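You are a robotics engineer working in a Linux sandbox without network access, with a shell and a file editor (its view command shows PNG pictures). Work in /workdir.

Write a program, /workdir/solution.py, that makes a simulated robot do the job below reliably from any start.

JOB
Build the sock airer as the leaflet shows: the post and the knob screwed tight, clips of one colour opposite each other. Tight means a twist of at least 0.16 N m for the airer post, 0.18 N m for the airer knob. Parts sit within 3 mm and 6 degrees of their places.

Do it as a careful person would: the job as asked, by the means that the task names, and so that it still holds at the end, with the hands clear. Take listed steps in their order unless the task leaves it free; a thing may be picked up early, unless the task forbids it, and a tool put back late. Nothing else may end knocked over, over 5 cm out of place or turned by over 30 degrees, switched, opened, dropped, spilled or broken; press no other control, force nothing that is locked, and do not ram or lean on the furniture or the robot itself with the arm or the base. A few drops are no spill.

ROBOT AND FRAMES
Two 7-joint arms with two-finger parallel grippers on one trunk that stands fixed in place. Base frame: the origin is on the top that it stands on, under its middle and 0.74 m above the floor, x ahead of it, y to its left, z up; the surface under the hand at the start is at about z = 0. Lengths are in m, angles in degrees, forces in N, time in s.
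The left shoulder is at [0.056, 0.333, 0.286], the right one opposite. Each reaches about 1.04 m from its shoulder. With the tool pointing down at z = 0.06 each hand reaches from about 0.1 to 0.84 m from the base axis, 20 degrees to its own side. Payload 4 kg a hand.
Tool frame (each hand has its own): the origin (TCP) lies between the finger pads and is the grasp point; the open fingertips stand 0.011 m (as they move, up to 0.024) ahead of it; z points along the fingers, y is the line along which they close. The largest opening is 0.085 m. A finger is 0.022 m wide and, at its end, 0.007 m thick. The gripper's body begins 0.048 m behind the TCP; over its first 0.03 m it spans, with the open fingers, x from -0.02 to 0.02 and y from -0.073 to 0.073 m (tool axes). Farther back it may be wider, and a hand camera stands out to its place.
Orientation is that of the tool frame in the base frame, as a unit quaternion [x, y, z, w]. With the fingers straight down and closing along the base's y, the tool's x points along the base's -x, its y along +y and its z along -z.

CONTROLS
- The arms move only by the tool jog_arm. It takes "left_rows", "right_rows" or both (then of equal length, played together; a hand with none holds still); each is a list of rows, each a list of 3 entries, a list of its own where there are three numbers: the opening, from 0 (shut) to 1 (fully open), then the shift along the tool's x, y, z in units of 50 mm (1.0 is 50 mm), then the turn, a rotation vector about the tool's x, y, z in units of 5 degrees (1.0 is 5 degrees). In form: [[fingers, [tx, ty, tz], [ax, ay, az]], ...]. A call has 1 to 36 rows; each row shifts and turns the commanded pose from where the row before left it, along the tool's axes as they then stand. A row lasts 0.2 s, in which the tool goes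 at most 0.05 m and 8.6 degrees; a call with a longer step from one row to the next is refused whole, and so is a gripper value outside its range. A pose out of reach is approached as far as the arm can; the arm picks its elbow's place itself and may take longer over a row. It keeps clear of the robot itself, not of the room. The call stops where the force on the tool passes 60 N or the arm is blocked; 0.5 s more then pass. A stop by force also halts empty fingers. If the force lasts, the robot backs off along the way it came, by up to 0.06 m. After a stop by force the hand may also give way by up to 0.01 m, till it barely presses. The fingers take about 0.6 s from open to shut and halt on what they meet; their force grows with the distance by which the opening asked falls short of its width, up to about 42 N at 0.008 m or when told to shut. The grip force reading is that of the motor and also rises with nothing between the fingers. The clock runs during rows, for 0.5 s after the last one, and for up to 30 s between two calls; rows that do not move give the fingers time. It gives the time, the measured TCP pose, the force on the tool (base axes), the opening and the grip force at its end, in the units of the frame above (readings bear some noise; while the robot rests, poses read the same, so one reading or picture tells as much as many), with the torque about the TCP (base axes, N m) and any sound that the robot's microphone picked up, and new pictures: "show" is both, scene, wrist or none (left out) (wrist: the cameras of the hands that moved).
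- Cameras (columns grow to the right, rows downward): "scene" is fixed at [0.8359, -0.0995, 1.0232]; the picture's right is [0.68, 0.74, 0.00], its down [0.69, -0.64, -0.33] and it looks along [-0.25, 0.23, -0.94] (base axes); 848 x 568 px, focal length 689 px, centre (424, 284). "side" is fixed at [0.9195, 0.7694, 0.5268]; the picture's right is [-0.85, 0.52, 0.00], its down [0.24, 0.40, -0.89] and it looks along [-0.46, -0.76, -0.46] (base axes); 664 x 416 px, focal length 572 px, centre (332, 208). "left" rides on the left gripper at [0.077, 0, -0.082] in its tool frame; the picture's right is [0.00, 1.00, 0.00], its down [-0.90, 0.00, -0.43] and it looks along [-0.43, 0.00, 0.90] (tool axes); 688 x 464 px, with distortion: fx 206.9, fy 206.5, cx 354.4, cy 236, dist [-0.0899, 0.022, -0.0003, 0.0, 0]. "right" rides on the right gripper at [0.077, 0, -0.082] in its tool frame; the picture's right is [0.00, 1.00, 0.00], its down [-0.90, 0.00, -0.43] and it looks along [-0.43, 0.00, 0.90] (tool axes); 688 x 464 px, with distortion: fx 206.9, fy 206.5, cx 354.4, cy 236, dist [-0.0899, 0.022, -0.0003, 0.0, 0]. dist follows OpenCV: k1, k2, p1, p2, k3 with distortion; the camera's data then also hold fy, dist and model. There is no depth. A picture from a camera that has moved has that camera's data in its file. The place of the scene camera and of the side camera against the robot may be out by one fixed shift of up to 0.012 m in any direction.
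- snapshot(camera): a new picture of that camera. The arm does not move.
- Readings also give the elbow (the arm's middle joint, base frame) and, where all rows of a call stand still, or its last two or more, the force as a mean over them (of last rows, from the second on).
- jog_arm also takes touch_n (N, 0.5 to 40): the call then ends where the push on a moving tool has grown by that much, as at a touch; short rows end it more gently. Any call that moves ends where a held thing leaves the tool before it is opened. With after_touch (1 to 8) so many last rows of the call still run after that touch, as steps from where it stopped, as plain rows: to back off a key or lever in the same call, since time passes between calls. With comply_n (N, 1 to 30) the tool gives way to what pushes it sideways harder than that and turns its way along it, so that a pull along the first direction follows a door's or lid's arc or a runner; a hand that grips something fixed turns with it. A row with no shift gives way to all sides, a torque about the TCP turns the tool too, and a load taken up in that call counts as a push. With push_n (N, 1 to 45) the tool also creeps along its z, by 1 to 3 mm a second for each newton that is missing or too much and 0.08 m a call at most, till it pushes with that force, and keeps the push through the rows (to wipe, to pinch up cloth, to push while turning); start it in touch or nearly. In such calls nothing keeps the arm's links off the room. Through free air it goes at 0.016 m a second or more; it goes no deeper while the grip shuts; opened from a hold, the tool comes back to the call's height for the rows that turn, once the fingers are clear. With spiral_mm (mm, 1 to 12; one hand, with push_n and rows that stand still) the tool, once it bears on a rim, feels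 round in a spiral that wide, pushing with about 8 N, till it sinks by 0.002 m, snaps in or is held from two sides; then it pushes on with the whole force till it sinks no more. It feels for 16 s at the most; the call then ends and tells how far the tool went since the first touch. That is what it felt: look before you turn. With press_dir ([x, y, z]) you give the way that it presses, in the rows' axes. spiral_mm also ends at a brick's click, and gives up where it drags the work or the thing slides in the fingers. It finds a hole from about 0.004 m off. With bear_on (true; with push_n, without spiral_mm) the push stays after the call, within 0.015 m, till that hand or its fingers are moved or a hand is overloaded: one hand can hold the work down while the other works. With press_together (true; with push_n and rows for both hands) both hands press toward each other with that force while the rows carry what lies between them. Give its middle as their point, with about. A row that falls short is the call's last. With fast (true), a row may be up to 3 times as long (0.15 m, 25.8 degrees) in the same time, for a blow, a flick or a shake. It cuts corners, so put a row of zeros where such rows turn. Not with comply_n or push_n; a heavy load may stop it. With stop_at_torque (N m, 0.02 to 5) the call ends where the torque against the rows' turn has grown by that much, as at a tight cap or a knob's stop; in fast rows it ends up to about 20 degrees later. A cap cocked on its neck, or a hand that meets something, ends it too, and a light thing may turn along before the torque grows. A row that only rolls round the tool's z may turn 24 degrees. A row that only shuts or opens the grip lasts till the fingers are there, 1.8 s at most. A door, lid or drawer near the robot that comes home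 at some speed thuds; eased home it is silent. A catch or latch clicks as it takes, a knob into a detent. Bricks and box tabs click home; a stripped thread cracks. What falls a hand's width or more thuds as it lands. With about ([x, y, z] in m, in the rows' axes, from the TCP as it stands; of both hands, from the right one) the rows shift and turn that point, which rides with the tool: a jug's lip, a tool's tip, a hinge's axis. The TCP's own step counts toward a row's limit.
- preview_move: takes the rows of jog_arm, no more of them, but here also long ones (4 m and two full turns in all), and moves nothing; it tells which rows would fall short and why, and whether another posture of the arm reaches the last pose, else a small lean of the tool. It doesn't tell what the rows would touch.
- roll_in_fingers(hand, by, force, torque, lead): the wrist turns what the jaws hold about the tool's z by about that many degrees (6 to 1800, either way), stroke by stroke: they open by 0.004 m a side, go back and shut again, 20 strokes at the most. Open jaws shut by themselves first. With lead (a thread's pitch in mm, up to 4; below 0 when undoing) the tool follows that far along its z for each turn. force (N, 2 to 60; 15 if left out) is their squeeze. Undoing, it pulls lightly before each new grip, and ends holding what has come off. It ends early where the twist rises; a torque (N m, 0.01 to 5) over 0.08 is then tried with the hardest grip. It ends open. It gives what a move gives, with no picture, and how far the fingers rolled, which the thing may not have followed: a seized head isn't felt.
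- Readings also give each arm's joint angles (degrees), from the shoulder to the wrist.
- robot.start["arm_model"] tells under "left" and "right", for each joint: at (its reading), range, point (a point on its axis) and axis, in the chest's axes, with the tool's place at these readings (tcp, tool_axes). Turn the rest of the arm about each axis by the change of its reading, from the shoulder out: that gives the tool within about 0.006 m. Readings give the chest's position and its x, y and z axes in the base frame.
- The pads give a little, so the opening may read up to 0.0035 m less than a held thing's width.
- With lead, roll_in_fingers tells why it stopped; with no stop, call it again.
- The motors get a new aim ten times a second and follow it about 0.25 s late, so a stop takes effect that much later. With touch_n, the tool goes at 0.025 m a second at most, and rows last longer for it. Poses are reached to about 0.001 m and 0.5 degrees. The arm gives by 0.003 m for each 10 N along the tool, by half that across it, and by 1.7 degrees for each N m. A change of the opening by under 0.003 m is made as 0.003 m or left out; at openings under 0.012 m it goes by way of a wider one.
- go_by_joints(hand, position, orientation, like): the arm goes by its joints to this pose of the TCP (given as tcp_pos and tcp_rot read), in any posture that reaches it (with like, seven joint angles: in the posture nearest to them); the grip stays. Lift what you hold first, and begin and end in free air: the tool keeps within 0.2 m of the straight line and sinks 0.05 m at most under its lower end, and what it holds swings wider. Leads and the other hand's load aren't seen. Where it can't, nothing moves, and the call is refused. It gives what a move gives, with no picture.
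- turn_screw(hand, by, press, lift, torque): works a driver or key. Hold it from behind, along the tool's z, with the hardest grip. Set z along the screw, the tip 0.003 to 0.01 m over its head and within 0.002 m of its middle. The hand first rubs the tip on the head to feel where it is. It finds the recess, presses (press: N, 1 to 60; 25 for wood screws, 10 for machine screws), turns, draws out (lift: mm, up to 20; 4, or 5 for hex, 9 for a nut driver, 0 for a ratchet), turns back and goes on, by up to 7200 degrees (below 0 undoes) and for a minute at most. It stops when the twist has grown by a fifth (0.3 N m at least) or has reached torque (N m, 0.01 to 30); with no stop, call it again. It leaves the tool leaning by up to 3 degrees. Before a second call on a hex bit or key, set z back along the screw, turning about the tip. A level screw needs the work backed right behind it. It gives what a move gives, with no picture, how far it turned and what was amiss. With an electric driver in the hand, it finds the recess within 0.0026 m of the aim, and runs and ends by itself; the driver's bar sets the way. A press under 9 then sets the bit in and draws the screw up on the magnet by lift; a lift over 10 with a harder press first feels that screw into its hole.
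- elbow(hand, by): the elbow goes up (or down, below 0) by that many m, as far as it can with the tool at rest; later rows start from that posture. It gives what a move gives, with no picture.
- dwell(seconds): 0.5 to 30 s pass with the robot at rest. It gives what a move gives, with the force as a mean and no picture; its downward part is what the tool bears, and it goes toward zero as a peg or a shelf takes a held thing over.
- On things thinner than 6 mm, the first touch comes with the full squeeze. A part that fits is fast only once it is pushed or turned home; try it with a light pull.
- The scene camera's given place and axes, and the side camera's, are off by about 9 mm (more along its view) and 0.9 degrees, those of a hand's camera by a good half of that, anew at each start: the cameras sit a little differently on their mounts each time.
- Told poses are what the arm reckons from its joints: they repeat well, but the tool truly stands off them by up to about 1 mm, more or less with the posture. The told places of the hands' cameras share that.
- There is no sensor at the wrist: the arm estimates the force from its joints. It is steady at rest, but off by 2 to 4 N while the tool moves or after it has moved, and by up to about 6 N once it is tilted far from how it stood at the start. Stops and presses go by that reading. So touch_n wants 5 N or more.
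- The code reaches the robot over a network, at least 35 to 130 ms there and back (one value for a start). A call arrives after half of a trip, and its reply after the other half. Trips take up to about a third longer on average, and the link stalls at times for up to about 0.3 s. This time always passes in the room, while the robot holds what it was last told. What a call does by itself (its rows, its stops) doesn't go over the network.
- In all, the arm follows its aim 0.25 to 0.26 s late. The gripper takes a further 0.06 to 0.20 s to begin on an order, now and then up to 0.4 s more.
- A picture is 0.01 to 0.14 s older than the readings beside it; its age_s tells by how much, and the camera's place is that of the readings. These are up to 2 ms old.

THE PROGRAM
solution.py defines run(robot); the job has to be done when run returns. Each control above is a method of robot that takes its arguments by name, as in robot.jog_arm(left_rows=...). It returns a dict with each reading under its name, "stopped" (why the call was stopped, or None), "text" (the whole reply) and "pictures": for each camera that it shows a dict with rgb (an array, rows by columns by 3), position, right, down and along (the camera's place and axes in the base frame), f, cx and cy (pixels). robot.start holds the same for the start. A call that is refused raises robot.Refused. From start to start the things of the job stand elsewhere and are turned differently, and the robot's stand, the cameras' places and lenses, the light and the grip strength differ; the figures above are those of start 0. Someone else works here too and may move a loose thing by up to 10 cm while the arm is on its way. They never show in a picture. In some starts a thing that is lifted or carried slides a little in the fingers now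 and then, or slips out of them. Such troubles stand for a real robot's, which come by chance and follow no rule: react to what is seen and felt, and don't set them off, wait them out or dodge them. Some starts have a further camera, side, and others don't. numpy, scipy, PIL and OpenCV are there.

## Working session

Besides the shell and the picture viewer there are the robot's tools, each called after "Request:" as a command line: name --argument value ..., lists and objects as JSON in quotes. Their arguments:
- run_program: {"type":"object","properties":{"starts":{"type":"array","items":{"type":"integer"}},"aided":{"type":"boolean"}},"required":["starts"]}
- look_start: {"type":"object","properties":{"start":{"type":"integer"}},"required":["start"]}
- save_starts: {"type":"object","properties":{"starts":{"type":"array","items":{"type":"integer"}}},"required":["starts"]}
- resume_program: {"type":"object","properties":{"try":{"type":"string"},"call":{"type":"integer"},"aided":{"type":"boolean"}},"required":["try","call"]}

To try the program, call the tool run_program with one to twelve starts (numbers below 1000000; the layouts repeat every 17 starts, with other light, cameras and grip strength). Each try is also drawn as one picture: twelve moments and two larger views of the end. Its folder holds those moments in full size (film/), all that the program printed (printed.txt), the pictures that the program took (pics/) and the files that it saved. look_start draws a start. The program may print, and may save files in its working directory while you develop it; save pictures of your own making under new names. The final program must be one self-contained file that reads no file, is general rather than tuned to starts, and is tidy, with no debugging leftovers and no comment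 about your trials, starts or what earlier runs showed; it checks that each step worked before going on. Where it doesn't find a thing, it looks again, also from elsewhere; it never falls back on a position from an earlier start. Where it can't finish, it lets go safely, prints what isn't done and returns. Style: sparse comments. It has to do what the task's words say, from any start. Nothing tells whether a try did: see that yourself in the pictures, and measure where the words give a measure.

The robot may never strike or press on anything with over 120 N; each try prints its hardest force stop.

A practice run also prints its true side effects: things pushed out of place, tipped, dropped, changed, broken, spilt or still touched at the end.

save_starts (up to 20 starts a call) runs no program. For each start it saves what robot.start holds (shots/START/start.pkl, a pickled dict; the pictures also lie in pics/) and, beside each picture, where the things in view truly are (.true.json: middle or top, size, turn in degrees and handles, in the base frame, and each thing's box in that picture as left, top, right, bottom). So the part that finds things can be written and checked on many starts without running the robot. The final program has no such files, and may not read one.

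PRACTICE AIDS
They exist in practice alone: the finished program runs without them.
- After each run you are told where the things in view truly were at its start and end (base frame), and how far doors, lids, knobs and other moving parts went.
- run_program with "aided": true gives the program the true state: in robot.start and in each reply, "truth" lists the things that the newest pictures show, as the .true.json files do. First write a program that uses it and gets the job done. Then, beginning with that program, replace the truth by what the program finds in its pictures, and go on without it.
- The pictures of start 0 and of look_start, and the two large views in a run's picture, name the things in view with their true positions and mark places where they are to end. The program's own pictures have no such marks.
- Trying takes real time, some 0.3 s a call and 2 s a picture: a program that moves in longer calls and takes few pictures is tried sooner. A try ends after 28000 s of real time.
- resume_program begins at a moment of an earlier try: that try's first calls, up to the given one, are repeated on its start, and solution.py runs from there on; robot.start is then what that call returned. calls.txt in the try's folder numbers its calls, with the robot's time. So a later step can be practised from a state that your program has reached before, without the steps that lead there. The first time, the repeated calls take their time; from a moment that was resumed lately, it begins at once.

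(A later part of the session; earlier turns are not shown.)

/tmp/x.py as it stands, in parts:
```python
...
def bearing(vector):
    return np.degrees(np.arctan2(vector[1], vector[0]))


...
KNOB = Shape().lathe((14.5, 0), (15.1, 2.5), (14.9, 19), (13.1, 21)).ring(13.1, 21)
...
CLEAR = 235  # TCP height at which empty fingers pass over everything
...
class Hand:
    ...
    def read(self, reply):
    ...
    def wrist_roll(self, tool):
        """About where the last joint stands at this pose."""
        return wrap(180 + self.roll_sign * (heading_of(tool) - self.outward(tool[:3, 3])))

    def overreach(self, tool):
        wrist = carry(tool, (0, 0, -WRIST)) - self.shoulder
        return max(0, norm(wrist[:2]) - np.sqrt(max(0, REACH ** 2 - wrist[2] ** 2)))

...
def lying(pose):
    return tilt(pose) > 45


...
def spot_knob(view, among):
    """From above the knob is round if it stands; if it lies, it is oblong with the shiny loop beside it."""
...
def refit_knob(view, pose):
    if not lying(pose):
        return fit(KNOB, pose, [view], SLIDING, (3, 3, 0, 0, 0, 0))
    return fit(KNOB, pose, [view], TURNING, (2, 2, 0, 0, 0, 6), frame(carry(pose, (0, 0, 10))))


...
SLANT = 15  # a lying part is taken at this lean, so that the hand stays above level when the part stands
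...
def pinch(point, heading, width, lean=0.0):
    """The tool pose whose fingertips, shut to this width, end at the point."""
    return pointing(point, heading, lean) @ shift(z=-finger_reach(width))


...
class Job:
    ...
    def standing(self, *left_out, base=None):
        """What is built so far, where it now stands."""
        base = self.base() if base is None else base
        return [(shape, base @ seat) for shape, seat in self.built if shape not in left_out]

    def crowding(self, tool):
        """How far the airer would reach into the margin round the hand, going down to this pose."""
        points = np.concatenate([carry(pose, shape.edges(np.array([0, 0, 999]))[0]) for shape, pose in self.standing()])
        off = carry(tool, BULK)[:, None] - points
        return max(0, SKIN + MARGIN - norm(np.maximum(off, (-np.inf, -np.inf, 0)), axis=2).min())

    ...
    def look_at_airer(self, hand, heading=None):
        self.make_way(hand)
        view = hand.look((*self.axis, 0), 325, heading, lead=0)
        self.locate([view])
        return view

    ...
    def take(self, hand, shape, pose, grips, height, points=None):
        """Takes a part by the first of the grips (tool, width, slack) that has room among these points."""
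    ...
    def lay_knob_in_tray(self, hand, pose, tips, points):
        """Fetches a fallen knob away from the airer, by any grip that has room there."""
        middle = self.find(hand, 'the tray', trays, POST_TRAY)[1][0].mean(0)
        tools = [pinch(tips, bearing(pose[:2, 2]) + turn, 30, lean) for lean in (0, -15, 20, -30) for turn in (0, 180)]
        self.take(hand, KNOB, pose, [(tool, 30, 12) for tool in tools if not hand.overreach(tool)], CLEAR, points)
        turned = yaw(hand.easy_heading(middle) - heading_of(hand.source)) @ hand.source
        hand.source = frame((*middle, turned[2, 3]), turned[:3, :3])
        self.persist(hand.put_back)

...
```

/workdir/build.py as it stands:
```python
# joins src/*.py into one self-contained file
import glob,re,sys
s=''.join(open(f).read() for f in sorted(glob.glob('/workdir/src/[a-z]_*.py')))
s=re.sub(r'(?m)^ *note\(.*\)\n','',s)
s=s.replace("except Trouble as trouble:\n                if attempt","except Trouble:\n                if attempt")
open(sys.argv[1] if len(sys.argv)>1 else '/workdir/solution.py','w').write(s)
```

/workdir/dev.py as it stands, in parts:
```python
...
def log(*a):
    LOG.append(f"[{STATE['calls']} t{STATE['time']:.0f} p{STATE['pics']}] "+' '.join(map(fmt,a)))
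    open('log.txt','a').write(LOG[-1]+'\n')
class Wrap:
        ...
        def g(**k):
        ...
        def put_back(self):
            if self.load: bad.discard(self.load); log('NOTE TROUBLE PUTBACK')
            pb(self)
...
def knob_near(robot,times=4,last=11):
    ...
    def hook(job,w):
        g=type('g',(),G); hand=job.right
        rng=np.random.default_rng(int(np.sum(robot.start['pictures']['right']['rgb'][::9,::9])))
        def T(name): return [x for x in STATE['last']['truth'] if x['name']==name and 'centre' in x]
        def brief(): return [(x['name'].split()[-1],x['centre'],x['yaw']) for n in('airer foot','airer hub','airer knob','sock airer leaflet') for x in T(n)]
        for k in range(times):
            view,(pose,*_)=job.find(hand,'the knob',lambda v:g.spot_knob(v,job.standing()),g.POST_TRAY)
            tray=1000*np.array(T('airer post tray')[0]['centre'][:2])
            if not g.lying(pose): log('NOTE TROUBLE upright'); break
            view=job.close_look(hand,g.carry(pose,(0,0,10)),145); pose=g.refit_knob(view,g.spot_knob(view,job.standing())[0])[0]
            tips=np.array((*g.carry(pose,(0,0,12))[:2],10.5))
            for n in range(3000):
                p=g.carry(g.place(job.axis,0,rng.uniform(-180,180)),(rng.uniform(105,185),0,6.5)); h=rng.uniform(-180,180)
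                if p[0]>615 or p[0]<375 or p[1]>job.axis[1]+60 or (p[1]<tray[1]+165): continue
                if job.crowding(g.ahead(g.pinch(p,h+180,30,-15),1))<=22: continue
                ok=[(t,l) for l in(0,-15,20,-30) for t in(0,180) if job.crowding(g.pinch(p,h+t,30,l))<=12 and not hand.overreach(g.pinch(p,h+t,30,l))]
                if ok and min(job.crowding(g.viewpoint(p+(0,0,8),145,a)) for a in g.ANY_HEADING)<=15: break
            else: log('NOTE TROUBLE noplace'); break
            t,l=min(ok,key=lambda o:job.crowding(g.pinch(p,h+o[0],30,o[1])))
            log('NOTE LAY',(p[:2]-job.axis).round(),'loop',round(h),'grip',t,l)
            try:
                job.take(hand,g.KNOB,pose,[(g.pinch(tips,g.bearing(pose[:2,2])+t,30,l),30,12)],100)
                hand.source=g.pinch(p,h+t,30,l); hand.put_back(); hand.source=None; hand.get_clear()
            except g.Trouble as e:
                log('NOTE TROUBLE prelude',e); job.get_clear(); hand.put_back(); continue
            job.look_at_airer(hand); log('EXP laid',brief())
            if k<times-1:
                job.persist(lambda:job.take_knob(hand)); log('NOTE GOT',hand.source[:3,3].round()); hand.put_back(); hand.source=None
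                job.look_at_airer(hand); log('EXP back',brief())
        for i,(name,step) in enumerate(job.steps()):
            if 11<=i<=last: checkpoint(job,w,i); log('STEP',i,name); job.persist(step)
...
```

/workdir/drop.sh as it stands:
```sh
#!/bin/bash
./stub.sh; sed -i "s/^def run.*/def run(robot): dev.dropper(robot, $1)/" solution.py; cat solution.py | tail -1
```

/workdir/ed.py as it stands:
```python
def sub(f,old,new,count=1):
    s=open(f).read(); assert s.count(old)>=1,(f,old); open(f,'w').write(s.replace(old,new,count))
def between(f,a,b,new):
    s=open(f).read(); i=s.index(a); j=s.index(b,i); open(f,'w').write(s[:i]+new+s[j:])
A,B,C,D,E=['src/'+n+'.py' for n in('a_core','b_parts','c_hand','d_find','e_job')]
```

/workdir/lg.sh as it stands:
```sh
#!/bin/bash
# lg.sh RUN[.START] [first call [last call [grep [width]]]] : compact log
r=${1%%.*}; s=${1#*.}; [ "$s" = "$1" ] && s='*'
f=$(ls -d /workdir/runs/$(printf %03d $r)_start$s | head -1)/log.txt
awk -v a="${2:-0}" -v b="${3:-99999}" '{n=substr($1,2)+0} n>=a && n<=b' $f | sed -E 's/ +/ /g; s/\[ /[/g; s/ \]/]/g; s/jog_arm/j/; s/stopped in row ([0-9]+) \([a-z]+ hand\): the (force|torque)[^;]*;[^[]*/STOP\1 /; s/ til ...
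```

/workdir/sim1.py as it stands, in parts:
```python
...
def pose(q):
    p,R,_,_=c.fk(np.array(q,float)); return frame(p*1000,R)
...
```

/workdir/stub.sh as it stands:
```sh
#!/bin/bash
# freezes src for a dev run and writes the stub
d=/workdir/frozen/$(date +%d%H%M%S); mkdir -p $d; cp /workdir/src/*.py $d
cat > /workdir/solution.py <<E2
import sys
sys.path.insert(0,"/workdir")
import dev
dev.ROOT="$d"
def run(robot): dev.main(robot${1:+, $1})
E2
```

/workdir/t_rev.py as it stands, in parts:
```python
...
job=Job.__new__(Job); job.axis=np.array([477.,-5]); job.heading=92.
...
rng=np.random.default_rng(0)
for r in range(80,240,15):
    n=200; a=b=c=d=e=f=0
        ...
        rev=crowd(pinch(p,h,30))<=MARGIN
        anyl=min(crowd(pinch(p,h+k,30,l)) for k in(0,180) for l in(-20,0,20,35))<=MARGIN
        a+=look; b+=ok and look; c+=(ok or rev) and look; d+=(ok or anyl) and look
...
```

Request:
run_program --starts '[103,105,109,110,114,116,118,127]' --aided true

```text
start 103: the program ran to its end; ended at 826 s after 421 calls; force stops 0; side effects: none; picture: runs/055_start103/film.png
truly, at the start (base frame, m): airer foot middle [0.462, -0.037, 0.021], turned -161.0 degrees; airer hub middle [0.466, -0.299, 0.014], turned 88.0 degrees; airer arm middle [0.606, 0.176, 0.07], turned 89.0 degrees; orange sock clip middle [0.607, 0.278, 0.047], turned 89.0 degrees; airer arm middle [0.55, 0.177, 0.07], turned 89.0 degrees; blue sock clip middle [0.495, 0.28, 0.047], turned 89.0 degrees; airer arm middle [0.494, 0.178, 0.07], turned 89.0 degrees; orange sock clip middle [0.551, 0.279, 0.047], turned 89.0 degrees; airer arm middle [0.438, 0.179, 0.07], turned 89.0 degrees; blue sock clip middle [0.439, 0.281, 0.047], turned 89.0 degrees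; lock disc middle [0.555, -0.305, 0.009], turned 65.0 degrees; airer post middle [0.476, -0.433, 0.019], turned -20.0 degrees; airer knob middle [0.593, -0.373, 0.019], turned -122.0 degrees; airer arm tray middle [0.522, 0.219, 0.037], turned 89.0 degrees; sock airer leaflet middle [0.214, 0.023, 0.133], turned 95.0 degrees
truly, at the end (base frame, m): airer foot middle [0.46, -0.036, 0.021], turned -168.0 degrees; airer hub middle [0.46, -0.036, 0.128], turned 93.0 degrees; airer arm middle [0.458, 0.028, 0.134], turned 92.0 degrees; orange sock clip middle [0.608, 0.278, 0.047], turned 89.0 degrees; airer arm middle [0.395, -0.039, 0.134], turned -177.0 degrees; blue sock clip middle [0.496, 0.28, 0.047], turned 89.0 degrees; airer arm middle [0.462, -0.101, 0.134], turned -88.0 degrees; orange sock clip middle [0.552, 0.279, 0.047], turned 89.0 degrees; airer arm middle [0.525, -0.034, 0.134], turned 2.0 degrees; blue sock clip middle [0.44, 0.281, 0.047], turned 89.0 degrees; lock disc middle [0.46, -0.036, 0.153], turned 99.0 degrees; airer post middle [0.46, -0.036, 0.1], turned -87.0 degrees; airer knob middle [0.46, -0.036, 0.177], turned -78.0 degrees; sock airer leaflet middle [0.214, 0.023, 0.133], turned 95.0 degrees; airer arm tray middle [0.523, 0.219, 0.037], turned 89.0 degrees; blue pyjama top middle [0.496, 0.729, 0.035], its own corners (two of the hem, then the upper outer ends) [[0.472, 0.789, 0.001], [0.519, 0.738, 0.001], [0.485, 0.623, 0.001], [0.457, 0.704, 0.001]], the middle of its top edge [0.475, 0.713, 0.077], 17% lying open

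start 105: the program ran to its end; ended at 1340 s after 713 calls; force stops 0; side effects: none; picture: runs/055_start105/film.png
truly, at the start (base frame, m): airer foot middle [0.469, -0.014, 0.021], turned -152.0 degrees; airer hub middle [0.467, -0.287, 0.014], turned 117.0 degrees; airer arm middle [0.608, 0.184, 0.07], turned 90.0 degrees; orange sock clip middle [0.608, 0.285, 0.047], turned 90.0 degrees; airer arm middle [0.552, 0.184, 0.07], turned 90.0 degrees; blue sock clip middle [0.496, 0.285, 0.047], turned 90.0 degrees; airer arm middle [0.496, 0.184, 0.07], turned 90.0 degrees; orange sock clip middle [0.552, 0.285, 0.047], turned 90.0 degrees; airer arm middle [0.44, 0.184, 0.07], turned 90.0 degrees; blue sock clip middle [0.44, 0.285, 0.047], turned 90.0 degrees; lock disc middle [0.597, -0.267, 0.009], turned 175.0 degrees; airer post middle [0.48, -0.404, 0.019], turned 156.0 degrees; airer knob middle [0.595, -0.35, 0.019], turned -124.0 degrees; airer arm tray middle [0.524, 0.225, 0.037], turned 90.0 degrees; sock airer leaflet middle [0.216, 0.008, 0.133], turned 83.0 degrees
truly, at the end (base frame, m): airer foot middle [0.469, -0.015, 0.021], turned -155.0 degrees; airer hub middle [0.47, -0.014, 0.128], turned -176.0 degrees; airer arm middle [0.466, 0.051, 0.134], turned 94.0 degrees; orange sock clip middle [0.608, 0.285, 0.047], turned 90.0 degrees; airer arm middle [0.405, -0.017, 0.134], turned -177.0 degrees; blue sock clip middle [0.496, 0.285, 0.047], turned 90.0 degrees; airer arm middle [0.474, -0.079, 0.134], turned -86.0 degrees; orange sock clip middle [0.552, 0.285, 0.047], turned 90.0 degrees; airer arm middle [0.534, -0.01, 0.134], turned 4.0 degrees; blue sock clip middle [0.44, 0.285, 0.047], turned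 90.0 degrees; lock disc middle [0.469, -0.015, 0.153], turned -72.0 degrees; airer post middle [0.469, -0.015, 0.1], turned -72.0 degrees; airer knob middle [0.469, -0.015, 0.177], turned 76.0 degrees; sock airer leaflet middle [0.214, 0.007, 0.133], turned 83.0 degrees; airer arm tray middle [0.524, 0.225, 0.037], turned 90.0 degrees; blue pyjama top middle [0.496, 0.729, 0.035], its own corners (two of the hem, then the upper outer ends) [[0.472, 0.789, 0.001], [0.519, 0.738, 0.001], [0.485, 0.623, 0.001], [0.457, 0.704, 0.001]], the middle of its top edge [0.475, 0.713, 0.077], 17% lying open

start 109: the program ran to its end; ended at 1047 s after 559 calls; force stops 0; side effects: none; picture: runs/055_start109/film.png
truly, at the start (base frame, m): airer foot middle [0.488, 0.015, 0.021], turned 64.0 degrees; airer hub middle [0.481, -0.253, 0.014], turned 66.0 degrees; airer arm middle [0.593, 0.223, 0.07], turned 80.0 degrees; orange sock clip middle [0.61, 0.323, 0.047], turned 80.0 degrees; airer arm middle [0.538, 0.232, 0.07], turned 80.0 degrees; blue sock clip middle [0.5, 0.342, 0.047], turned 80.0 degrees; airer arm middle [0.483, 0.242, 0.07], turned 80.0 degrees; orange sock clip middle [0.555, 0.332, 0.047], turned 80.0 degrees; airer arm middle [0.428, 0.251, 0.07], turned 80.0 degrees; blue sock clip middle [0.445, 0.351, 0.047], turned 80.0 degrees; lock disc middle [0.597, -0.243, 0.009], turned 96.0 degrees; airer post middle [0.449, -0.325, 0.076], turned 90.0 degrees; airer knob middle [0.577, -0.301, 0.019], turned 101.0 degrees; airer post tray middle [0.524, -0.275, 0.009], turned 90.0 degrees; sock airer leaflet middle [0.205, -0.011, 0.133], turned 78.0 degrees; airer arm tray middle [0.518, 0.278, 0.037], turned 80.0 degrees
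truly, at the end (base frame, m): airer foot middle [0.487, 0.014, 0.021], turned 53.0 degrees; airer hub middle [0.487, 0.015, 0.128], turned 100.0 degrees; airer arm middle [0.476, 0.079, 0.134], turned 100.0 degrees; orange sock clip middle [0.611, 0.323, 0.047], turned 80.0 degrees; airer arm middle [0.424, 0.003, 0.134], turned -169.0 degrees; blue sock clip middle [0.5, 0.342, 0.047], turned 80.0 degrees; airer arm middle [0.499, -0.048, 0.134], turned -79.0 degrees; orange sock clip middle [0.555, 0.332, 0.047], turned 80.0 degrees; airer arm middle [0.551, 0.026, 0.134], turned 10.0 degrees; blue sock clip middle [0.445, 0.351, 0.047], turned 80.0 degrees; lock disc middle [0.487, 0.015, 0.153], turned 136.0 degrees; airer post middle [0.487, 0.014, 0.1], turned 125.0 degrees; airer knob middle [0.487, 0.015, 0.177], turned -56.0 degrees; sock airer leaflet middle [0.205, -0.011, 0.133], turned 78.0 degrees; airer arm tray middle [0.518, 0.278, 0.037], turned 80.0 degrees; airer post tray middle [0.524, -0.275, 0.009], turned 90.0 degrees

start 110: the program ran to its end; ended at 780 s after 450 calls; force stops 0; side effects: none; picture: runs/055_start110/film.png
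truly, at the start (base frame, m): airer foot middle [0.477, -0.005, 0.021], turned -97.0 degrees; airer hub middle [0.466, -0.261, 0.014], turned 94.0 degrees; airer arm middle [0.59, 0.219, 0.07], turned 80.0 degrees; orange sock clip middle [0.607, 0.319, 0.047], turned 80.0 degrees; airer arm middle [0.534, 0.229, 0.07], turned 80.0 degrees; blue sock clip middle [0.497, 0.338, 0.047], turned 80.0 degrees; airer arm middle [0.479, 0.239, 0.07], turned 80.0 degrees; orange sock clip middle [0.552, 0.329, 0.047], turned 80.0 degrees; airer arm middle [0.424, 0.248, 0.07], turned 80.0 degrees; blue sock clip middle [0.442, 0.348, 0.047], turned 80.0 degrees; lock disc middle [0.557, -0.243, 0.009], turned 116.0 degrees; airer post middle [0.504, -0.354, 0.019], turned 61.0 degrees; airer knob middle [0.609, -0.305, 0.019], turned 38.0 degrees; airer arm tray middle [0.514, 0.274, 0.037], turned 80.0 degrees; sock airer leaflet middle [0.214, -0.05, 0.133], turned 99.0 degrees; airer post tray middle [0.529, -0.306, 0.009], turned 94.0 degrees
truly, at the end (base frame, m): airer foot middle [0.477, -0.005, 0.021], turned -97.0 degrees; airer hub middle [0.477, -0.005, 0.128], turned 93.0 degrees; airer arm middle [0.474, 0.059, 0.132], turned 93.0 degrees; orange sock clip middle [0.607, 0.319, 0.047], turned 80.0 degrees; airer arm middle [0.413, -0.009, 0.132], turned -177.0 degrees; blue sock clip middle [0.497, 0.338, 0.047], turned 80.0 degrees; airer arm middle [0.48, -0.07, 0.132], turned -87.0 degrees; orange sock clip middle [0.552, 0.329, 0.047], turned 80.0 degrees; airer arm middle [0.542, -0.003, 0.132], turned 3.0 degrees; blue sock clip middle [0.442, 0.348, 0.047], turned 80.0 degrees; lock disc middle [0.476, -0.005, 0.154], turned 153.0 degrees;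 airer post middle [0.477, -0.005, 0.1], turned -69.0 degrees; airer knob middle [0.435, -0.043, 0.028], turned 93.0 degrees; airer post tray middle [0.53, -0.306, 0.009], turned 94.0 degrees; sock airer leaflet middle [0.214, -0.05, 0.133], turned 99.0 degrees; airer arm tray middle [0.514, 0.274, 0.037], turned 80.0 degrees
[450 t780 p92] FAIL Trouble('a part lies too close to the airer') ['File "/workdir/dev.py"

start 114: the program ran to its end; ended at 735 s after 401 calls; force stops 0; side effects: sa knob is still touched; picture: runs/055_start114/film.png
truly, at the start (base frame, m): airer foot middle [0.482, 0.066, 0.021], turned -65.0 degrees; airer hub middle [0.481, -0.137, 0.014], turned 91.0 degrees; airer arm middle [0.606, 0.31, 0.07], turned 90.0 degrees; orange sock clip middle [0.606, 0.411, 0.047], turned 90.0 degrees; airer arm middle [0.55, 0.31, 0.07], turned 90.0 degrees; blue sock clip middle [0.494, 0.411, 0.047], turned 90.0 degrees; airer arm middle [0.494, 0.31, 0.07], turned 90.0 degrees; orange sock clip middle [0.55, 0.411, 0.047], turned 90.0 degrees; airer arm middle [0.438, 0.31, 0.07], turned 90.0 degrees; blue sock clip middle [0.438, 0.411, 0.047], turned 90.0 degrees; lock disc middle [0.575, -0.134, 0.009], turned 56.0 degrees; airer post middle [0.512, -0.243, 0.019], turned 11.0 degrees; airer knob middle [0.6, -0.211, 0.019], turned 34.0 degrees; sock airer leaflet middle [0.222, -0.007, 0.133], turned 73.0 degrees; airer arm tray middle [0.522, 0.351, 0.037], turned 90.0 degrees; airer post tray middle [0.542, -0.186, 0.009], turned 91.0 degrees
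truly, at the end (base frame, m): airer foot middle [0.482, 0.066, 0.021], turned -65.0 degrees; airer hub middle [0.482, 0.066, 0.128], turned 101.0 degrees; airer arm middle [0.47, 0.13, 0.132], turned 101.0 degrees; orange sock clip middle [0.606, 0.411, 0.047], turned 90.0 degrees; airer arm middle [0.419, 0.054, 0.132], turned -169.0 degrees; blue sock clip middle [0.494, 0.411, 0.047], turned 90.0 degrees; airer arm middle [0.494, 0.003, 0.132], turned -79.0 degrees; orange sock clip middle [0.55, 0.411, 0.047], turned 90.0 degrees; airer arm middle [0.546, 0.078, 0.132], turned 11.0 degrees; blue sock clip middle [0.438, 0.411, 0.047], turned 90.0 degrees; lock disc middle [0.482, 0.066, 0.154], turned 90.0 degrees; airer post middle [0.482, 0.066, 0.1], turned -71.0 degrees; airer knob middle [0.83, -0.174, 0.597], turned 138.0 degrees; airer arm tray middle [0.522, 0.351, 0.037], turned 90.0 degrees
[401 t735 p74] FAIL Trouble('the right hand does not get where it should') ['ile "/workdir

start 116: the program ran to its end; ended at 820 s after 426 calls; force stops 0; side effects: none; picture: runs/055_start116/film.png
truly, at the start (base frame, m): airer foot middle [0.474, -0.12, 0.021], turned 176.0 degrees; airer hub middle [0.464, -0.325, 0.014], turned 90.0 degrees; airer arm middle [0.62, 0.141, 0.07], turned 96.0 degrees; orange sock clip middle [0.609, 0.242, 0.047], turned 96.0 degrees; airer arm middle [0.565, 0.135, 0.07], turned 96.0 degrees; blue sock clip middle [0.498, 0.229, 0.047], turned 96.0 degrees; airer arm middle [0.509, 0.129, 0.07], turned 96.0 degrees; orange sock clip middle [0.553, 0.236, 0.047], turned 96.0 degrees; airer arm middle [0.453, 0.123, 0.07], turned 96.0 degrees; blue sock clip middle [0.442, 0.223, 0.047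], turned 96.0 degrees; lock disc middle [0.559, -0.325, 0.009], turned -30.0 degrees; airer post middle [0.481, -0.43, 0.019], turned 11.0 degrees; airer knob middle [0.583, -0.439, 0.019], turned 82.0 degrees; airer arm tray middle [0.532, 0.173, 0.037], turned 96.0 degrees; sock airer leaflet middle [0.232, -0.061, 0.133], turned 100.0 degrees; airer post tray middle [0.524, -0.375, 0.009], turned 90.0 degrees
truly, at the end (base frame, m): airer foot middle [0.474, -0.12, 0.021], turned 176.0 degrees; airer hub middle [0.474, -0.12, 0.128], turned 86.0 degrees; airer arm middle [0.479, -0.055, 0.134], turned 86.0 degrees; orange sock clip middle [0.609, 0.242, 0.047], turned 96.0 degrees; airer arm middle [0.409, -0.116, 0.134], turned 176.0 degrees; blue sock clip middle [0.497, 0.229, 0.047], turned 96.0 degrees; airer arm middle [0.47, -0.185, 0.134], turned -94.0 degrees; orange sock clip middle [0.553, 0.235, 0.047], turned 96.0 degrees; airer arm middle [0.539, -0.125, 0.134], turned -4.0 degrees; blue sock clip middle [0.442, 0.223, 0.047], turned 96.0 degrees; lock disc middle [0.474, -0.12, 0.153], turned -30.0 degrees; airer post middle [0.474, -0.12, 0.1], turned -70.0 degrees; airer knob middle [0.474, -0.12, 0.177], turned -53.0 degrees; sock airer leaflet middle [0.232, -0.061, 0.133], turned 100.0 degrees; blue pyjama top middle [0.496, 0.679, 0.035], its own corners (two of the hem, then the upper outer ends) [[0.472, 0.739, 0.001], [0.519, 0.688, 0.001], [0.485, 0.573, 0.001], [0.457, 0.654, 0.001]], the middle of its top edge [0.474, 0.663, 0.077], 17% lying open; airer post tray middle [0.524, -0.375, 0.009], turned 90.0 degrees

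start 118: the program ran to its end; ended at 846 s after 423 calls; force stops 0; side effects: none; picture: runs/055_start118/film.png
truly, at the start (base frame, m): airer foot middle [0.49, 0.07, 0.021], turned -45.0 degrees; airer hub middle [0.445, -0.15, 0.014], turned 41.0 degrees; airer arm middle [0.603, 0.318, 0.07], turned 87.0 degrees; orange sock clip middle [0.608, 0.419, 0.047], turned 87.0 degrees; airer arm middle [0.547, 0.321, 0.07], turned 87.0 degrees; blue sock clip middle [0.496, 0.425, 0.047], turned 87.0 degrees; airer arm middle [0.491, 0.324, 0.07], turned 87.0 degrees; orange sock clip middle [0.552, 0.422, 0.047], turned 87.0 degrees; airer arm middle [0.435, 0.327, 0.07], turned 87.0 degrees; blue sock clip middle [0.44, 0.428, 0.047], turned 87.0 degrees; lock disc middle [0.584, -0.125, 0.009], turned 90.0 degrees; airer post middle [0.472, -0.244, 0.019], turned 4.0 degrees; airer knob middle [0.579, -0.212, 0.019], turned -101.0 degrees; airer arm tray middle [0.521, 0.364, 0.037], turned 87.0 degrees; airer post tray middle [0.524, -0.175, 0.009], turned 90.0 degrees; thread tape reel middle [0.138, -0.457, 0.023], turned 90.0 degrees
truly, at the end (base frame, m): airer foot middle [0.491, 0.069, 0.021], turned -50.0 degrees; airer hub middle [0.491, 0.07, 0.128], turned 104.0 degrees; airer arm middle [0.475, 0.132, 0.134], turned 104.0 degrees; orange sock clip middle [0.608, 0.419, 0.047], turned 87.0 degrees; airer arm middle [0.428, 0.053, 0.134], turned -166.0 degrees; blue sock clip middle [0.496, 0.425, 0.047], turned 87.0 degrees; airer arm middle [0.507, 0.007, 0.134], turned -76.0 degrees; orange sock clip middle [0.552, 0.422, 0.047], turned 87.0 degrees; airer arm middle [0.554, 0.085, 0.134], turned 14.0 degrees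; blue sock clip middle [0.44, 0.428, 0.047], turned 87.0 degrees; lock disc middle [0.492, 0.07, 0.153], turned 122.0 degrees; airer post middle [0.491, 0.069, 0.1], turned -82.0 degrees; airer knob middle [0.491, 0.069, 0.177], turned -80.0 degrees; sock airer leaflet middle [0.235, 0.064, 0.133], turned 93.0 degrees; airer arm tray middle [0.521, 0.364, 0.037], turned 87.0 degrees; airer post tray middle [0.524, -0.175, 0.009], turned 90.0 degrees

start 127: the program ran to its end; ended at 831 s after 465 calls; force stops 0; side effects: sa knob is still touched; picture: runs/055_start127/film.png
truly, at the start (base frame, m): airer foot middle [0.477, -0.005, 0.021], turned -97.0 degrees; airer hub middle [0.466, -0.261, 0.014], turned 94.0 degrees; airer arm middle [0.59, 0.219, 0.07], turned 80.0 degrees; orange sock clip middle [0.607, 0.319, 0.047], turned 80.0 degrees; airer arm middle [0.534, 0.229, 0.07], turned 80.0 degrees; blue sock clip middle [0.497, 0.338, 0.047], turned 80.0 degrees; airer arm middle [0.479, 0.239, 0.07], turned 80.0 degrees; orange sock clip middle [0.552, 0.329, 0.047], turned 80.0 degrees; airer arm middle [0.424, 0.248, 0.07], turned 80.0 degrees; blue sock clip middle [0.442, 0.348, 0.047], turned 80.0 degrees; lock disc middle [0.557, -0.243, 0.009], turned 116.0 degrees; airer post middle [0.504, -0.354, 0.019], turned 61.0 degrees; airer knob middle [0.609, -0.305, 0.019], turned 38.0 degrees; airer arm tray middle [0.514, 0.274, 0.037], turned 80.0 degrees; sock airer leaflet middle [0.214, -0.05, 0.133], turned 99.0 degrees; airer post tray middle [0.529, -0.306, 0.009], turned 94.0 degrees
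truly, at the end (base frame, m): airer foot middle [0.477, -0.005, 0.021], turned -97.0 degrees; airer hub middle [0.477, -0.005, 0.128], turned 94.0 degrees; airer arm middle [0.473, 0.06, 0.132], turned 94.0 degrees; orange sock clip middle [0.607, 0.319, 0.047], turned 80.0 degrees; airer arm middle [0.413, -0.01, 0.132], turned -176.0 degrees; blue sock clip middle [0.497, 0.338, 0.047], turned 80.0 degrees; airer arm middle [0.482, -0.069, 0.132], turned -86.0 degrees; orange sock clip middle [0.552, 0.329, 0.047], turned 80.0 degrees; airer arm middle [0.542, -0.001, 0.132], turned 4.0 degrees; blue sock clip middle [0.442, 0.348, 0.047], turned 80.0 degrees; lock disc middle [0.477, -0.004, 0.154], turned 154.0 degrees; airer post middle [0.477, -0.005, 0.1], turned -70.0 degrees; airer knob middle [0.521, -0.309, 0.285], turned -106.0 degrees; airer post tray middle [0.529, -0.306, 0.009], turned 94.0 degrees; airer arm tray middle [0.514, 0.274, 0.037], turned 80.0 degrees; blue pyjama top middle [0.496, 0.779, 0.035], its own corners (two of the hem, then the upper outer ends) [[0.472, 0.839, 0.001], [0.519, 0.788, 0.001], [0.485, 0.673, 0.001], [0.457, 0.754, 0.001]], the middle of its top edge [0.475, 0.763, 0.077], 17% lying open
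[465 t831 p86] FAIL Trouble('the right hand does not get where it should') ['ile "/workdir
```

```bash
cd /workdir && for s in 103 105 109 110 114 116 118 127; do echo "== $s"; awk '/STEP 10/{f=1} f' runs/055_start$s/log.txt | grep -E "LAY|TROUBLE|GOT|EXP|FAIL|STEP|held thing" | sed -E "s/ +/ /g; s/'//g" | cut -c1-215; done
```

```text
== 103
[322 t590 p66] STEP 10 setting the lock disc
[360 t650 p73] STEP 11
[364 t655 p74] NOTE TROUBLE upright
[364 t655 p74] STEP 11 setting the knob
[408 t721 p83] STEP 12 screwing the knob down
== 105
[316 t581 p64] STEP 10 setting the lock disc
[340 t615 p68] jog_arm r 5 [469.2 -14.6 218.8] F [-1.1, -1.4, -1.2] Tz -0.05 w 10.00 q [42 32 7 80 -4 69 15] stopped in row 5 (right hand): the held thing left the tool; the commanded pose is now the measured one ri
[340 t615 p68] NOTE TROUBLE the part has left the right hand
[390 t689 p78] STEP 11
[398 t699 p80] NOTE LAY [ -86. -144.] loop 40 grip 0 0
[409 t717 p81] NOTE TROUBLE prelude the fingers find no room beside the part
[420 t733 p83] NOTE LAY [ 72. -140.] loop 100 grip 0 -15
[441 t774 p85] EXP laid [(foot, [0.469, -0.014, 0.021], -154.0), (hub, [0.469, -0.013, 0.128], -176.0), (knob, [0.54, -0.148, 0.015], 10.0), (leaflet, [0.216, 0.008, 0.133], 83.0)]
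[467 t821 p89] NOTE TROUBLE the knob lay too close to the airer
[487 t850 p92] NOTE GOT [ 530. -315. 34.]
[497 t871 p93] EXP back [(foot, [0.469, -0.014, 0.021], -154.0), (hub, [0.469, -0.013, 0.128], -176.0), (knob, [0.53, -0.313, 0.019], 1.0), (leaflet, [0.216, 0.008, 0.133], 83.0)]
[505 t882 p95] NOTE LAY [-87. -87.] loop 18 grip 0 -30
[527 t931 p97] EXP laid [(foot, [0.469, -0.014, 0.021], -154.0), (hub, [0.469, -0.013, 0.128], -176.0), (knob, [0.4, -0.092, 0.015], -52.0), (leaflet, [0.214, 0.007, 0.133], 83.0)]
[553 t983 p101] NOTE TROUBLE the knob lay too close to the airer
[573 t1012 p104] NOTE GOT [ 534. -310. 33.]
[583 t1034 p105] EXP back [(foot, [0.469, -0.014, 0.021], -154.0), (hub, [0.469, -0.013, 0.128], -176.0), (knob, [0.534, -0.308, 0.019], -14.0), (leaflet, [0.214, 0.007, 0.133], 83.0)]
[591 t1045 p107] NOTE LAY [100. -63.] loop 149 grip 0 -30
[612 t1087 p109] EXP laid [(foot, [0.469, -0.014, 0.021], -154.0), (hub, [0.469, -0.013, 0.128], -176.0), (knob, [0.566, -0.074, 0.015], 61.0), (leaflet, [0.214, 0.007, 0.133], 83.0)]
[612 t1087 p109] STEP 11 setting the knob
[638 t1135 p113] NOTE TROUBLE the knob lay too close to the airer
[700 t1237 p124] STEP 12 screwing the knob down
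== 109
[316 t559 p62] STEP 10 setting the lock disc
[353 t615 p69] STEP 11
[361 t624 p71] NOTE LAY [-97. -96.] loop 37 grip 0 -15
[383 t668 p73] EXP laid [(foot, [0.487, 0.015, 0.021], 53.0), (hub, [0.487, 0.015, 0.128], 101.0), (knob, [0.403, -0.08, 0.015], -53.0), (leaflet, [0.205, -0.011, 0.133], 78.0)]
[409 t717 p77] NOTE TROUBLE the knob lay too close to the airer
[429 t744 p80] NOTE GOT [ 527. -264. 34.]
[439 t764 p81] EXP back [(foot, [0.487, 0.015, 0.021], 53.0), (hub, [0.487, 0.015, 0.128], 101.0), (knob, [0.525, -0.261, 0.019], -1.0), (leaflet, [0.205, -0.011, 0.133], 78.0)]
[447 t774 p83] NOTE LAY [104. -84.] loop -86 grip 180 -30
[471 t821 p85] EXP laid [(foot, [0.487, 0.015, 0.021], 53.0), (hub, [0.487, 0.015, 0.128], 101.0), (knob, [0.596, -0.08, 0.015], -176.0), (leaflet, [0.205, -0.011, 0.133], 78.0)]
[488 t847 p88] NOTE GOT [597. -75. 29.]
[498 t867 p89] EXP back [(foot, [0.487, 0.015, 0.021], 53.0), (hub, [0.487, 0.015, 0.128], 101.0), (knob, [0.598, -0.079, 0.015], -176.0), (leaflet, [0.205, -0.011, 0.133], 78.0)]
[502 t872 p90] NOTE TROUBLE upright
[502 t872 p90] STEP 11 setting the knob
[546 t944 p99] STEP 12 screwing the knob down
== 110
[320 t582 p65] STEP 10 setting the lock disc
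[357 t639 p72] STEP 11
[365 t648 p74] NOTE LAY [-87. -62.] loop 29 grip 0 -30
[387 t697 p76] EXP laid [(foot, [0.477, -0.005, 0.021], -97.0), (hub, [0.477, -0.005, 0.128], 93.0), (knob, [0.435, -0.043, 0.028], 93.0), (leaflet, [0.214, -0.05, 0.133], 99.0)]
[394 t707 p78] NOTE TROUBLE a part lies too close to the airer
[402 t716 p80] NOTE TROUBLE a part lies too close to the airer
[410 t726 p82] NOTE TROUBLE a part lies too close to the airer
[418 t737 p84] NOTE TROUBLE a part lies too close to the airer
[426 t748 p86] NOTE TROUBLE a part lies too close to the airer
[434 t760 p88] NOTE TROUBLE a part lies too close to the airer
[442 t770 p90] NOTE TROUBLE a part lies too close to the airer
[450 t780 p92] NOTE TROUBLE a part lies too close to the airer
[450 t780 p92] FAIL Trouble(a part lies too close to the airer) [File "/workdir/dev.py", line 75, in main, ile "/workdir/dev.py", line 265, in hook, 29141140/e_job.py", line 610, in persist, "/workdir/dev.py", line 
== 114
[324 t610 p64] STEP 10 setting the lock disc
[361 t670 p71] STEP 11
[369 t680 p73] NOTE LAY [109. -74.] loop 101 grip 0 -30
[389 t720 p74] NOTE TROUBLE prelude the right hand does not get where it should
[401 t735 p74] FAIL Trouble(the right hand does not get where it should) [ile "/workdir/dev.py", line 260, in hook, 141140/c_hand.py", line 194, in put_back, 29141140/c_hand.py", line 136, in travel, n/29141140/c_ha
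== 116
[326 t586 p64] STEP 10 setting the lock disc
[366 t647 p72] STEP 11
[370 t651 p73] NOTE TROUBLE upright
[370 t651 p73] STEP 11 setting the knob
[413 t714 p82] STEP 12 screwing the knob down
== 118
[324 t606 p64] STEP 10 setting the lock disc
[361 t664 p71] STEP 11
[365 t669 p72] NOTE TROUBLE upright
[365 t669 p72] STEP 11 setting the knob
[410 t742 p81] STEP 12 screwing the knob down
== 127
[318 t588 p64] STEP 10 setting the lock disc
[355 t647 p71] STEP 11
[363 t657 p73] NOTE LAY [126. -87.] loop -179 grip 0 -15
[384 t700 p75] EXP laid [(foot, [0.477, -0.005, 0.021], -97.0), (hub, [0.477, -0.005, 0.128], 94.0), (knob, [0.596, -0.091, 0.015], 91.0), (leaflet, [0.214, -0.05, 0.133], 99.0)]
[410 t747 p79] NOTE TROUBLE the knob lay too close to the airer
[430 t776 p82] NOTE GOT [ 524. -304. 33.]
[440 t797 p83] EXP back [(foot, [0.477, -0.005, 0.021], -97.0), (hub, [0.477, -0.005, 0.128], 94.0), (knob, [0.52, -0.308, 0.019], -98.0), (leaflet, [0.214, -0.05, 0.133], 99.0)]
[448 t808 p85] NOTE LAY [ 57. -119.] loop 112 grip 0 -30
[460 t826 p86] NOTE TROUBLE prelude the right hand does not get where it should
[465 t831 p86] FAIL Trouble(the right hand does not get where it should) [ile "/workdir/dev.py", line 260, in hook, 141140/c_hand.py", line 194, in put_back, 29141140/c_hand.py", line 131, in travel, n/29141140/c_ha
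```

```bash
cd /workdir; ./lg.sh 55.114 369 401 'j |go_by|elbow|NOTE' 170; echo; ./lg.sh 55.127 448 465 'j |go_by|elbow|NOTE' 170; echo; ./lg.sh 55.110 365 388 'j |go_by|elbow|NOTE' 170
```

```text
[369 t680 p73] NOTE LAY [109. -74.] loop 101 grip 0 -30
[370 t681 p73] j r 2 [537.4 -232.9 82.2] F [0.3, -0.4, -0.5] Tz -0.05 w 41.50 q [11 39 0 96 0 45 4] 
[371 t682 p73] j r 2 [537.1 -233.3 99.9] F [1.1, 0.1, -0.6] Tz -0.10 w 41.50 q [11 37 0 95 0 48 4] 
[372 t688 p73] j r 25 [615. -257.4 100.] F [0.7, 1.0, 0.4] Tz -0.17 w 41.50 q [2 35 -13 112 77 13 97] 
[373 t689 p73] j r 2 [615.1 -257.2 81.2] F [1.2, 0.4, 0.5] Tz -0.09 w 41.50 q [10 37 -1 113 86 6 86] 
[376 t695 p74] j r 17 {'touch_n': 7} [617.1 -259.3 30.7] F [0.6, 0.4, 0.2] Tz -0.06 w 41.50 q [-1 45 -16 114 120 18 57] 
[377 t697 p74] j r 2 [616.6 -259.2 31.3] F [0.5, 1.0, 0.9] Tz -0.12 w 31.90 q [-1 45 -16 114 119 18 57] 
[378 t698 p74] j r 5 [616.3 -259.4 56.9] F [1.6, 1.0, -1.1] Tz -0.09 w 31.90 q [3 41 -10 114 112 12 62] 
[379 t701 p74] j r 8 [615.3 -259.7 305.6] F [0.4, 1.0, 0.2] Tz -0.34 w 31.90 q [57 26 69 98 144 -46 23] 
[380 t706 p74] j r 33 [565.8 -166.2 305.9] F [4.3, -1.0, 0.0] Tz -0.33 w 31.90 q [37 54 37 33 175 -118 -125] 
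[381 t707 p74] j r 2 [565.7 -166. 305.6] F [4.3, -1.2, -0.1] Tz -0.34 w 31.90 q [37 54 37 33 175 -118 -125] 
[382 t710 p74] go_by_joints r 0 [702.6 -9.5 315.7] F [1.2, 0.6, -2.0] Tz -0.10 w 31.90 q [30 46 31 43 139 -78 -100] 
[383 t713 p74] go_by_joints r 0 [845.4 -14.1 521.8] F [-0.4, 1.3, 2.1] Tz -0.26 w 31.90 q [22 38 23 53 105 -39 -75] 
[387 t718 p74] j r 30 [615.2 -69.8 440.5] F [2.0, 1.2, -0.1] Tz -0.30 w 31.60 q [54 61 132 33 98 -117 -175] 
[388 t719 p74] j r 18 [608.8 -72.7 439.2] F [2.0, 1.1, -0.3] Tz -0.30 w 31.60 q [54 61 132 34 98 -118 -175] 
[389 t720 p74] j r 18 [604.4 -74.3 437.4] F [2.7, 1.6, 0.2] Tz -0.28 w 31.60 q [56 60 129 36 103 -117 -175] 
[389 t720 p74] NOTE TROUBLE prelude the right hand does not get where it should
[392 t723 p74] j r 18 [601.9 -75.7 437.] F [2.7, 2.1, 0.3] Tz -0.18 w 31.60 q [56 60 129 36 103 -118 -175] 
[393 t724 p74] j r 2 [602. -76. 437.2] F [2.8, 2.2, 0.4] Tz -0.18 w 31.60 q [56 60 129 36 103 -118 -175] 
[394 t727 p74] go_by_joints r 0 [791.8 -59.1 536.6] F [0.0, 2.1, 0.0] Tz -0.33 w 31.60 q [45 50 101 46 85 -77 -140] 
[395 t730 p74] go_by_joints r 0 [883.1 -230.4 704.5] F [2.7, 1.7, 2.1] Tz -0.32 w 31.60 q [33 41 73 56 64 -36 -104] 
[399 t733 p74] j r 27 [813.8 -181. 619.2] F [2.5, 0.8, 1.5] Tz -0.36 w 31.60 q [44 55 123 40 94 -72 -175] 
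[400 t734 p74] j r 22 [812.8 -178.7 617.4] F [1.6, 0.2, 1.1] Tz -0.16 w 31.60 q [45 54 121 41 97 -71 -175] 
[401 t735 p74] j r 22 [812.5 -177.9 616.2] F [1.6, 0.6, 0.9] Tz -0.19 w 31.60 q [45 54 121 40 97 -71 -176] 

[448 t808 p85] NOTE LAY [57. -119.] loop 112 grip 0 -30
[449 t810 p85] j r 2 [473. -307.7 82.2] F [-1.9, -0.7, -1.8] Tz 0.15 w 42.80 q [6 32 5 111 -4 37 1] 
[450 t811 p85] j r 2 [472.6 -307.7 99.8] F [-1.2, -1.3, -0.5] Tz 0.06 w 42.80 q [6 30 5 110 -3 40 0] 
[451 t812 p85] j r 6 [541.6 -311.3 100.] F [-0.8, 0.3, -0.2] Tz 0.12 w 42.80 q [2 57 6 60 -8 93 -5] 
[452 t814 p85] j r 2 [541.3 -311.5 81.] F [-1.5, -0.8, -0.1] Tz 0.02 w 42.80 q [2 59 6 61 -8 91 -5] 
[455 t819 p86] j r 17 {'touch_n': 7} [541.4 -311.4 30.] F [-1.3, -0.1, 0.2] Tz 0.04 w 42.80 q [2 63 6 62 -8 86 -4] 
[456 t820 p86] j r 2 [541.1 -311.6 29.8] F [-1.4, -0.5, 0.3] Tz 0.01 w 29.20 q [2 63 6 62 -8 86 -4] 
[457 t822 p86] j r 5 [541.4 -311.4 54.9] F [-1.1, -0.5, -0.2] Tz 0.07 w 29.20 q [2 61 6 61 -8 88 -4] 
[458 t825 p86] j r 8 [541.7 -312. 282.5] F [-0.9, 0.2, -0.8] Tz 0.09 w 29.20 q [-5 50 -12 42 3 118 -14] 
[459 t825 p86] j r 2 [541.1 -311.8 285.2] F [-1.0, 0.5, 0.0] Tz 0.07 w 29.20 q [-5 50 -12 42 2 117 -14] 
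[460 t826 p86] j r 2 [541.6 -312. 289.] F [-0.5, -1.5, -0.3] Tz -0.08 w 29.20 q [-5 49 -12 42 2 118 -14] 
[460 t826 p86] NOTE TROUBLE prelude the right hand does not get where it should
[463 t830 p86] j r 2 [541.4 -312.1 292.] F [-1.4, -0.5, -1.6] Tz -0.13 w 29.20 q [-5 49 -12 42 3 118 -14] 
[464 t830 p86] j r 2 [541.2 -311.9 295.2] F [-0.3, -0.2, 0.3] Tz -0.04 w 29.20 q [-5 48 -12 42 2 118 -14] 
[465 t831 p86] j r 2 [541.2 -311.8 296.5] F [-1.6, 0.4, -0.4] Tz -0.04 w 29.20 q [-4 48 -9 42 0 118 -12] 

[365 t648 p74] NOTE LAY [-87. -62.] loop 29 grip 0 -30
[366 t650 p74] j r 2 [542.7 -306.9 82.4] F [-0.6, 0.5, 0.7] Tz 0.12 w 42.40 q [11 39 13 97 -12 46 7] 
[367 t651 p74] j r 2 [543.1 -306.9 99.7] F [-0.6, -0.5, -0.7] Tz -0.04 w 42.40 q [11 37 13 96 -11 48 7] 
[368 t656 p74] j r 22 [590.2 -312.8 99.8] F [-2.1, -0.6, -0.8] Tz 0.01 w 42.40 q [7 36 25 113 -77 37 -67] 
[369 t657 p74] j r 2 [590. -313.3 80.9] F [-0.7, -0.2, 0.3] Tz 0.15 w 42.40 q [6 39 24 113 -81 36 -62] 
[372 t663 p75] j r 17 {'touch_n': 7} [590.1 -313.5 29.6] F [-1.5, -0.8, 0.9] Tz 0.13 w 42.40 q [4 45 21 114 -94 36 -49] 
[373 t664 p75] j r 2 [590.1 -313.2 30.9] F [-0.8, -0.6, 0.9] Tz 0.11 w 29.60 q [4 45 21 114 -94 36 -49] 
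[374 t666 p75] j r 5 [590.2 -313.9 55.4] F [-1.5, 0.5, -0.7] Tz -0.14 w 29.60 q [4 42 22 114 -88 36 -55] 
[375 t668 p75] j r 8 [588.4 -314.4 304.6] F [-1.2, 0.4, -1.4] Tz -0.06 w 29.60 q [18 18 38 97 -43 57 -106] 
[376 t673 p75] j r 10 [378.3 -71.5 304.] F [-1.0, -0.6, -0.2] Tz 0.01 w 29.60 q [-40 -12 -72 118 -15 36 -175] 
[377 t676 p75] j r 7 [379.5 -70.5 96.3] F [-1.2, -0.1, 0.8] Tz 0.09 w 29.60 q [-136 -25 -176 140 -15 -15 -175] 
[378 t679 p75] j r 35 {'touch_n': 6} [379.3 -70.1 82.4] F [-0.2, -0.7, 0.7] Tz 0.24 w 29.60 q [-136 -28 -176 140 -15 -18 -176] 
[379 t680 p75] j r 2 [379.3 -70. 82.3] F [0.2, -0.6, 1.7] Tz 0.23 w 39.60 q [-135 -28 -175 140 -16 -17 -175] 
[380 t682 p75] j r 4 [378.7 -69.8 107.2] F [0.3, 0.2, -0.3] Tz -0.04 w 39.60 q [-132 -23 -171 138 -18 -11 -173] 
[382 t684 p75] j r 4 [379. -70.1 132.] F [-0.2, 0.5, -1.0] Tz -0.09 w 39.60 q [-126 -19 -164 137 -21 -4 -170] 
[383 t686 p75] j r 4 [379.2 -71. 234.1] F [-0.9, 0.2, -0.9] Tz -0.15 w 39.60 q [-74 -10 -108 126 -14 21 -176] 
[384 t694 p75] j r 36 [519. -59.4 242.7] F [-0.7, -0.5, 0.3] Tz 0.12 w 39.60 q [-135 -36 -151 72 -15 76 96] 
[385 t696 p75] j r 4 [530.6 -59.3 243.] F [-1.1, 0.0, 0.0] Tz 0.07 w 39.60 q [-136 -37 -147 70 -20 78 122] 
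[388 t701 p76] j r 17 [471.5 -285.3 244.2] F [-0.7, 0.9, -0.2] Tz 0.09 w 39.60 q [-131 -32 -109 96 -31 74 35] 
```

```bash
cd /workdir && python3 - <<'E'
from ed import *
sub(E,"""        tools = [pinch(tips, bearing(pose[:2, 2]) + turn, 30, lean) for lean in (0, -15, 20, -30) for turn in (0, 180)]
        self.take(hand, KNOB, pose, [(tool, 30, 12) for tool in tools if not hand.overreach(tool)], CLEAR, points)
""","""        tools = [pinch(tips, bearing(pose[:2, 2]) + turn, 30, lean) for lean in (0, -SLANT, SLANT) for turn in (0, 180)]
        tools = [tool for tool in tools if abs(hand.wrist_roll(tool)) < 160 and not hand.overreach(tool)]
        self.take(hand, KNOB, pose, [(tool, 30, 12) for tool in tools], CLEAR, points)
""")
s=open('dev.py').read()
s=s.replace("            if not g.lying(pose): log('NOTE TROUBLE upright'); break\n","")
s=s.replace("pose=g.refit_knob(view,g.spot_knob(view,job.standing())[0])[0]\n","pose=g.refit_knob(view,g.spot_knob(view,job.standing())[0])[0]\n            if not g.lying(pose): log('NOTE TROUBLE upright'); break\n")
s=s.replace("for l in(0,-15,20,-30) for t in(0,180) if job.crowding(g.pinch(p,h+t,30,l))<=12 and","for l in(0,-15,15) for t in(0,180) if job.crowding(g.pinch(p,h+t,30,l))<=15 and abs(hand.wrist_roll(g.pinch(p,h+t,30,l)))<155 and")
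s=s.replace("hand.put_back(); hand.source=None\n                job.look_at_airer(hand); log('EXP back'","hand.put_back(); hand.source=None\n                job.look_at_airer(hand); log('EXP back'")
open('dev.py','w').write(s)
s=open('t_rev.py').read()
s=s.replace("for l in(-20,0,20,35)","for l in(0,-15,15)").replace("n=200","n=80").replace("range(80,240,15)","range(110,200,15)")
open('t_rev.py','w').write(s)
E
python3 t_rev.py; ./stub.sh; sed -i "s/^def run.*/def run(robot): dev.knob_near(robot, 4, 12)/" solution.py; python3 build.py /tmp/x.py; awk 'length>120' /tmp/x.py
```

```text
501 38.150465286838205 0
110 look 0.79 proper 0.14 +reverse 0.24 +leans 0.40 | round 0.51 leaned 0.59
125 look 0.90 proper 0.20 +reverse 0.36 +leans 0.56 | round 0.64 leaned 0.66
140 look 1.00 proper 0.47 +reverse 0.70 +leans 0.86 | round 0.90 leaned 0.91
155 look 1.00 proper 0.51 +reverse 0.79 +leans 0.88 | round 1.00 leaned 1.00
170 look 1.00 proper 0.60 +reverse 0.89 +leans 0.94 | round 1.00 leaned 1.00
185 look 1.00 proper 0.74 +reverse 0.99 +leans 1.00 | round 1.00 leaned 1.00
```

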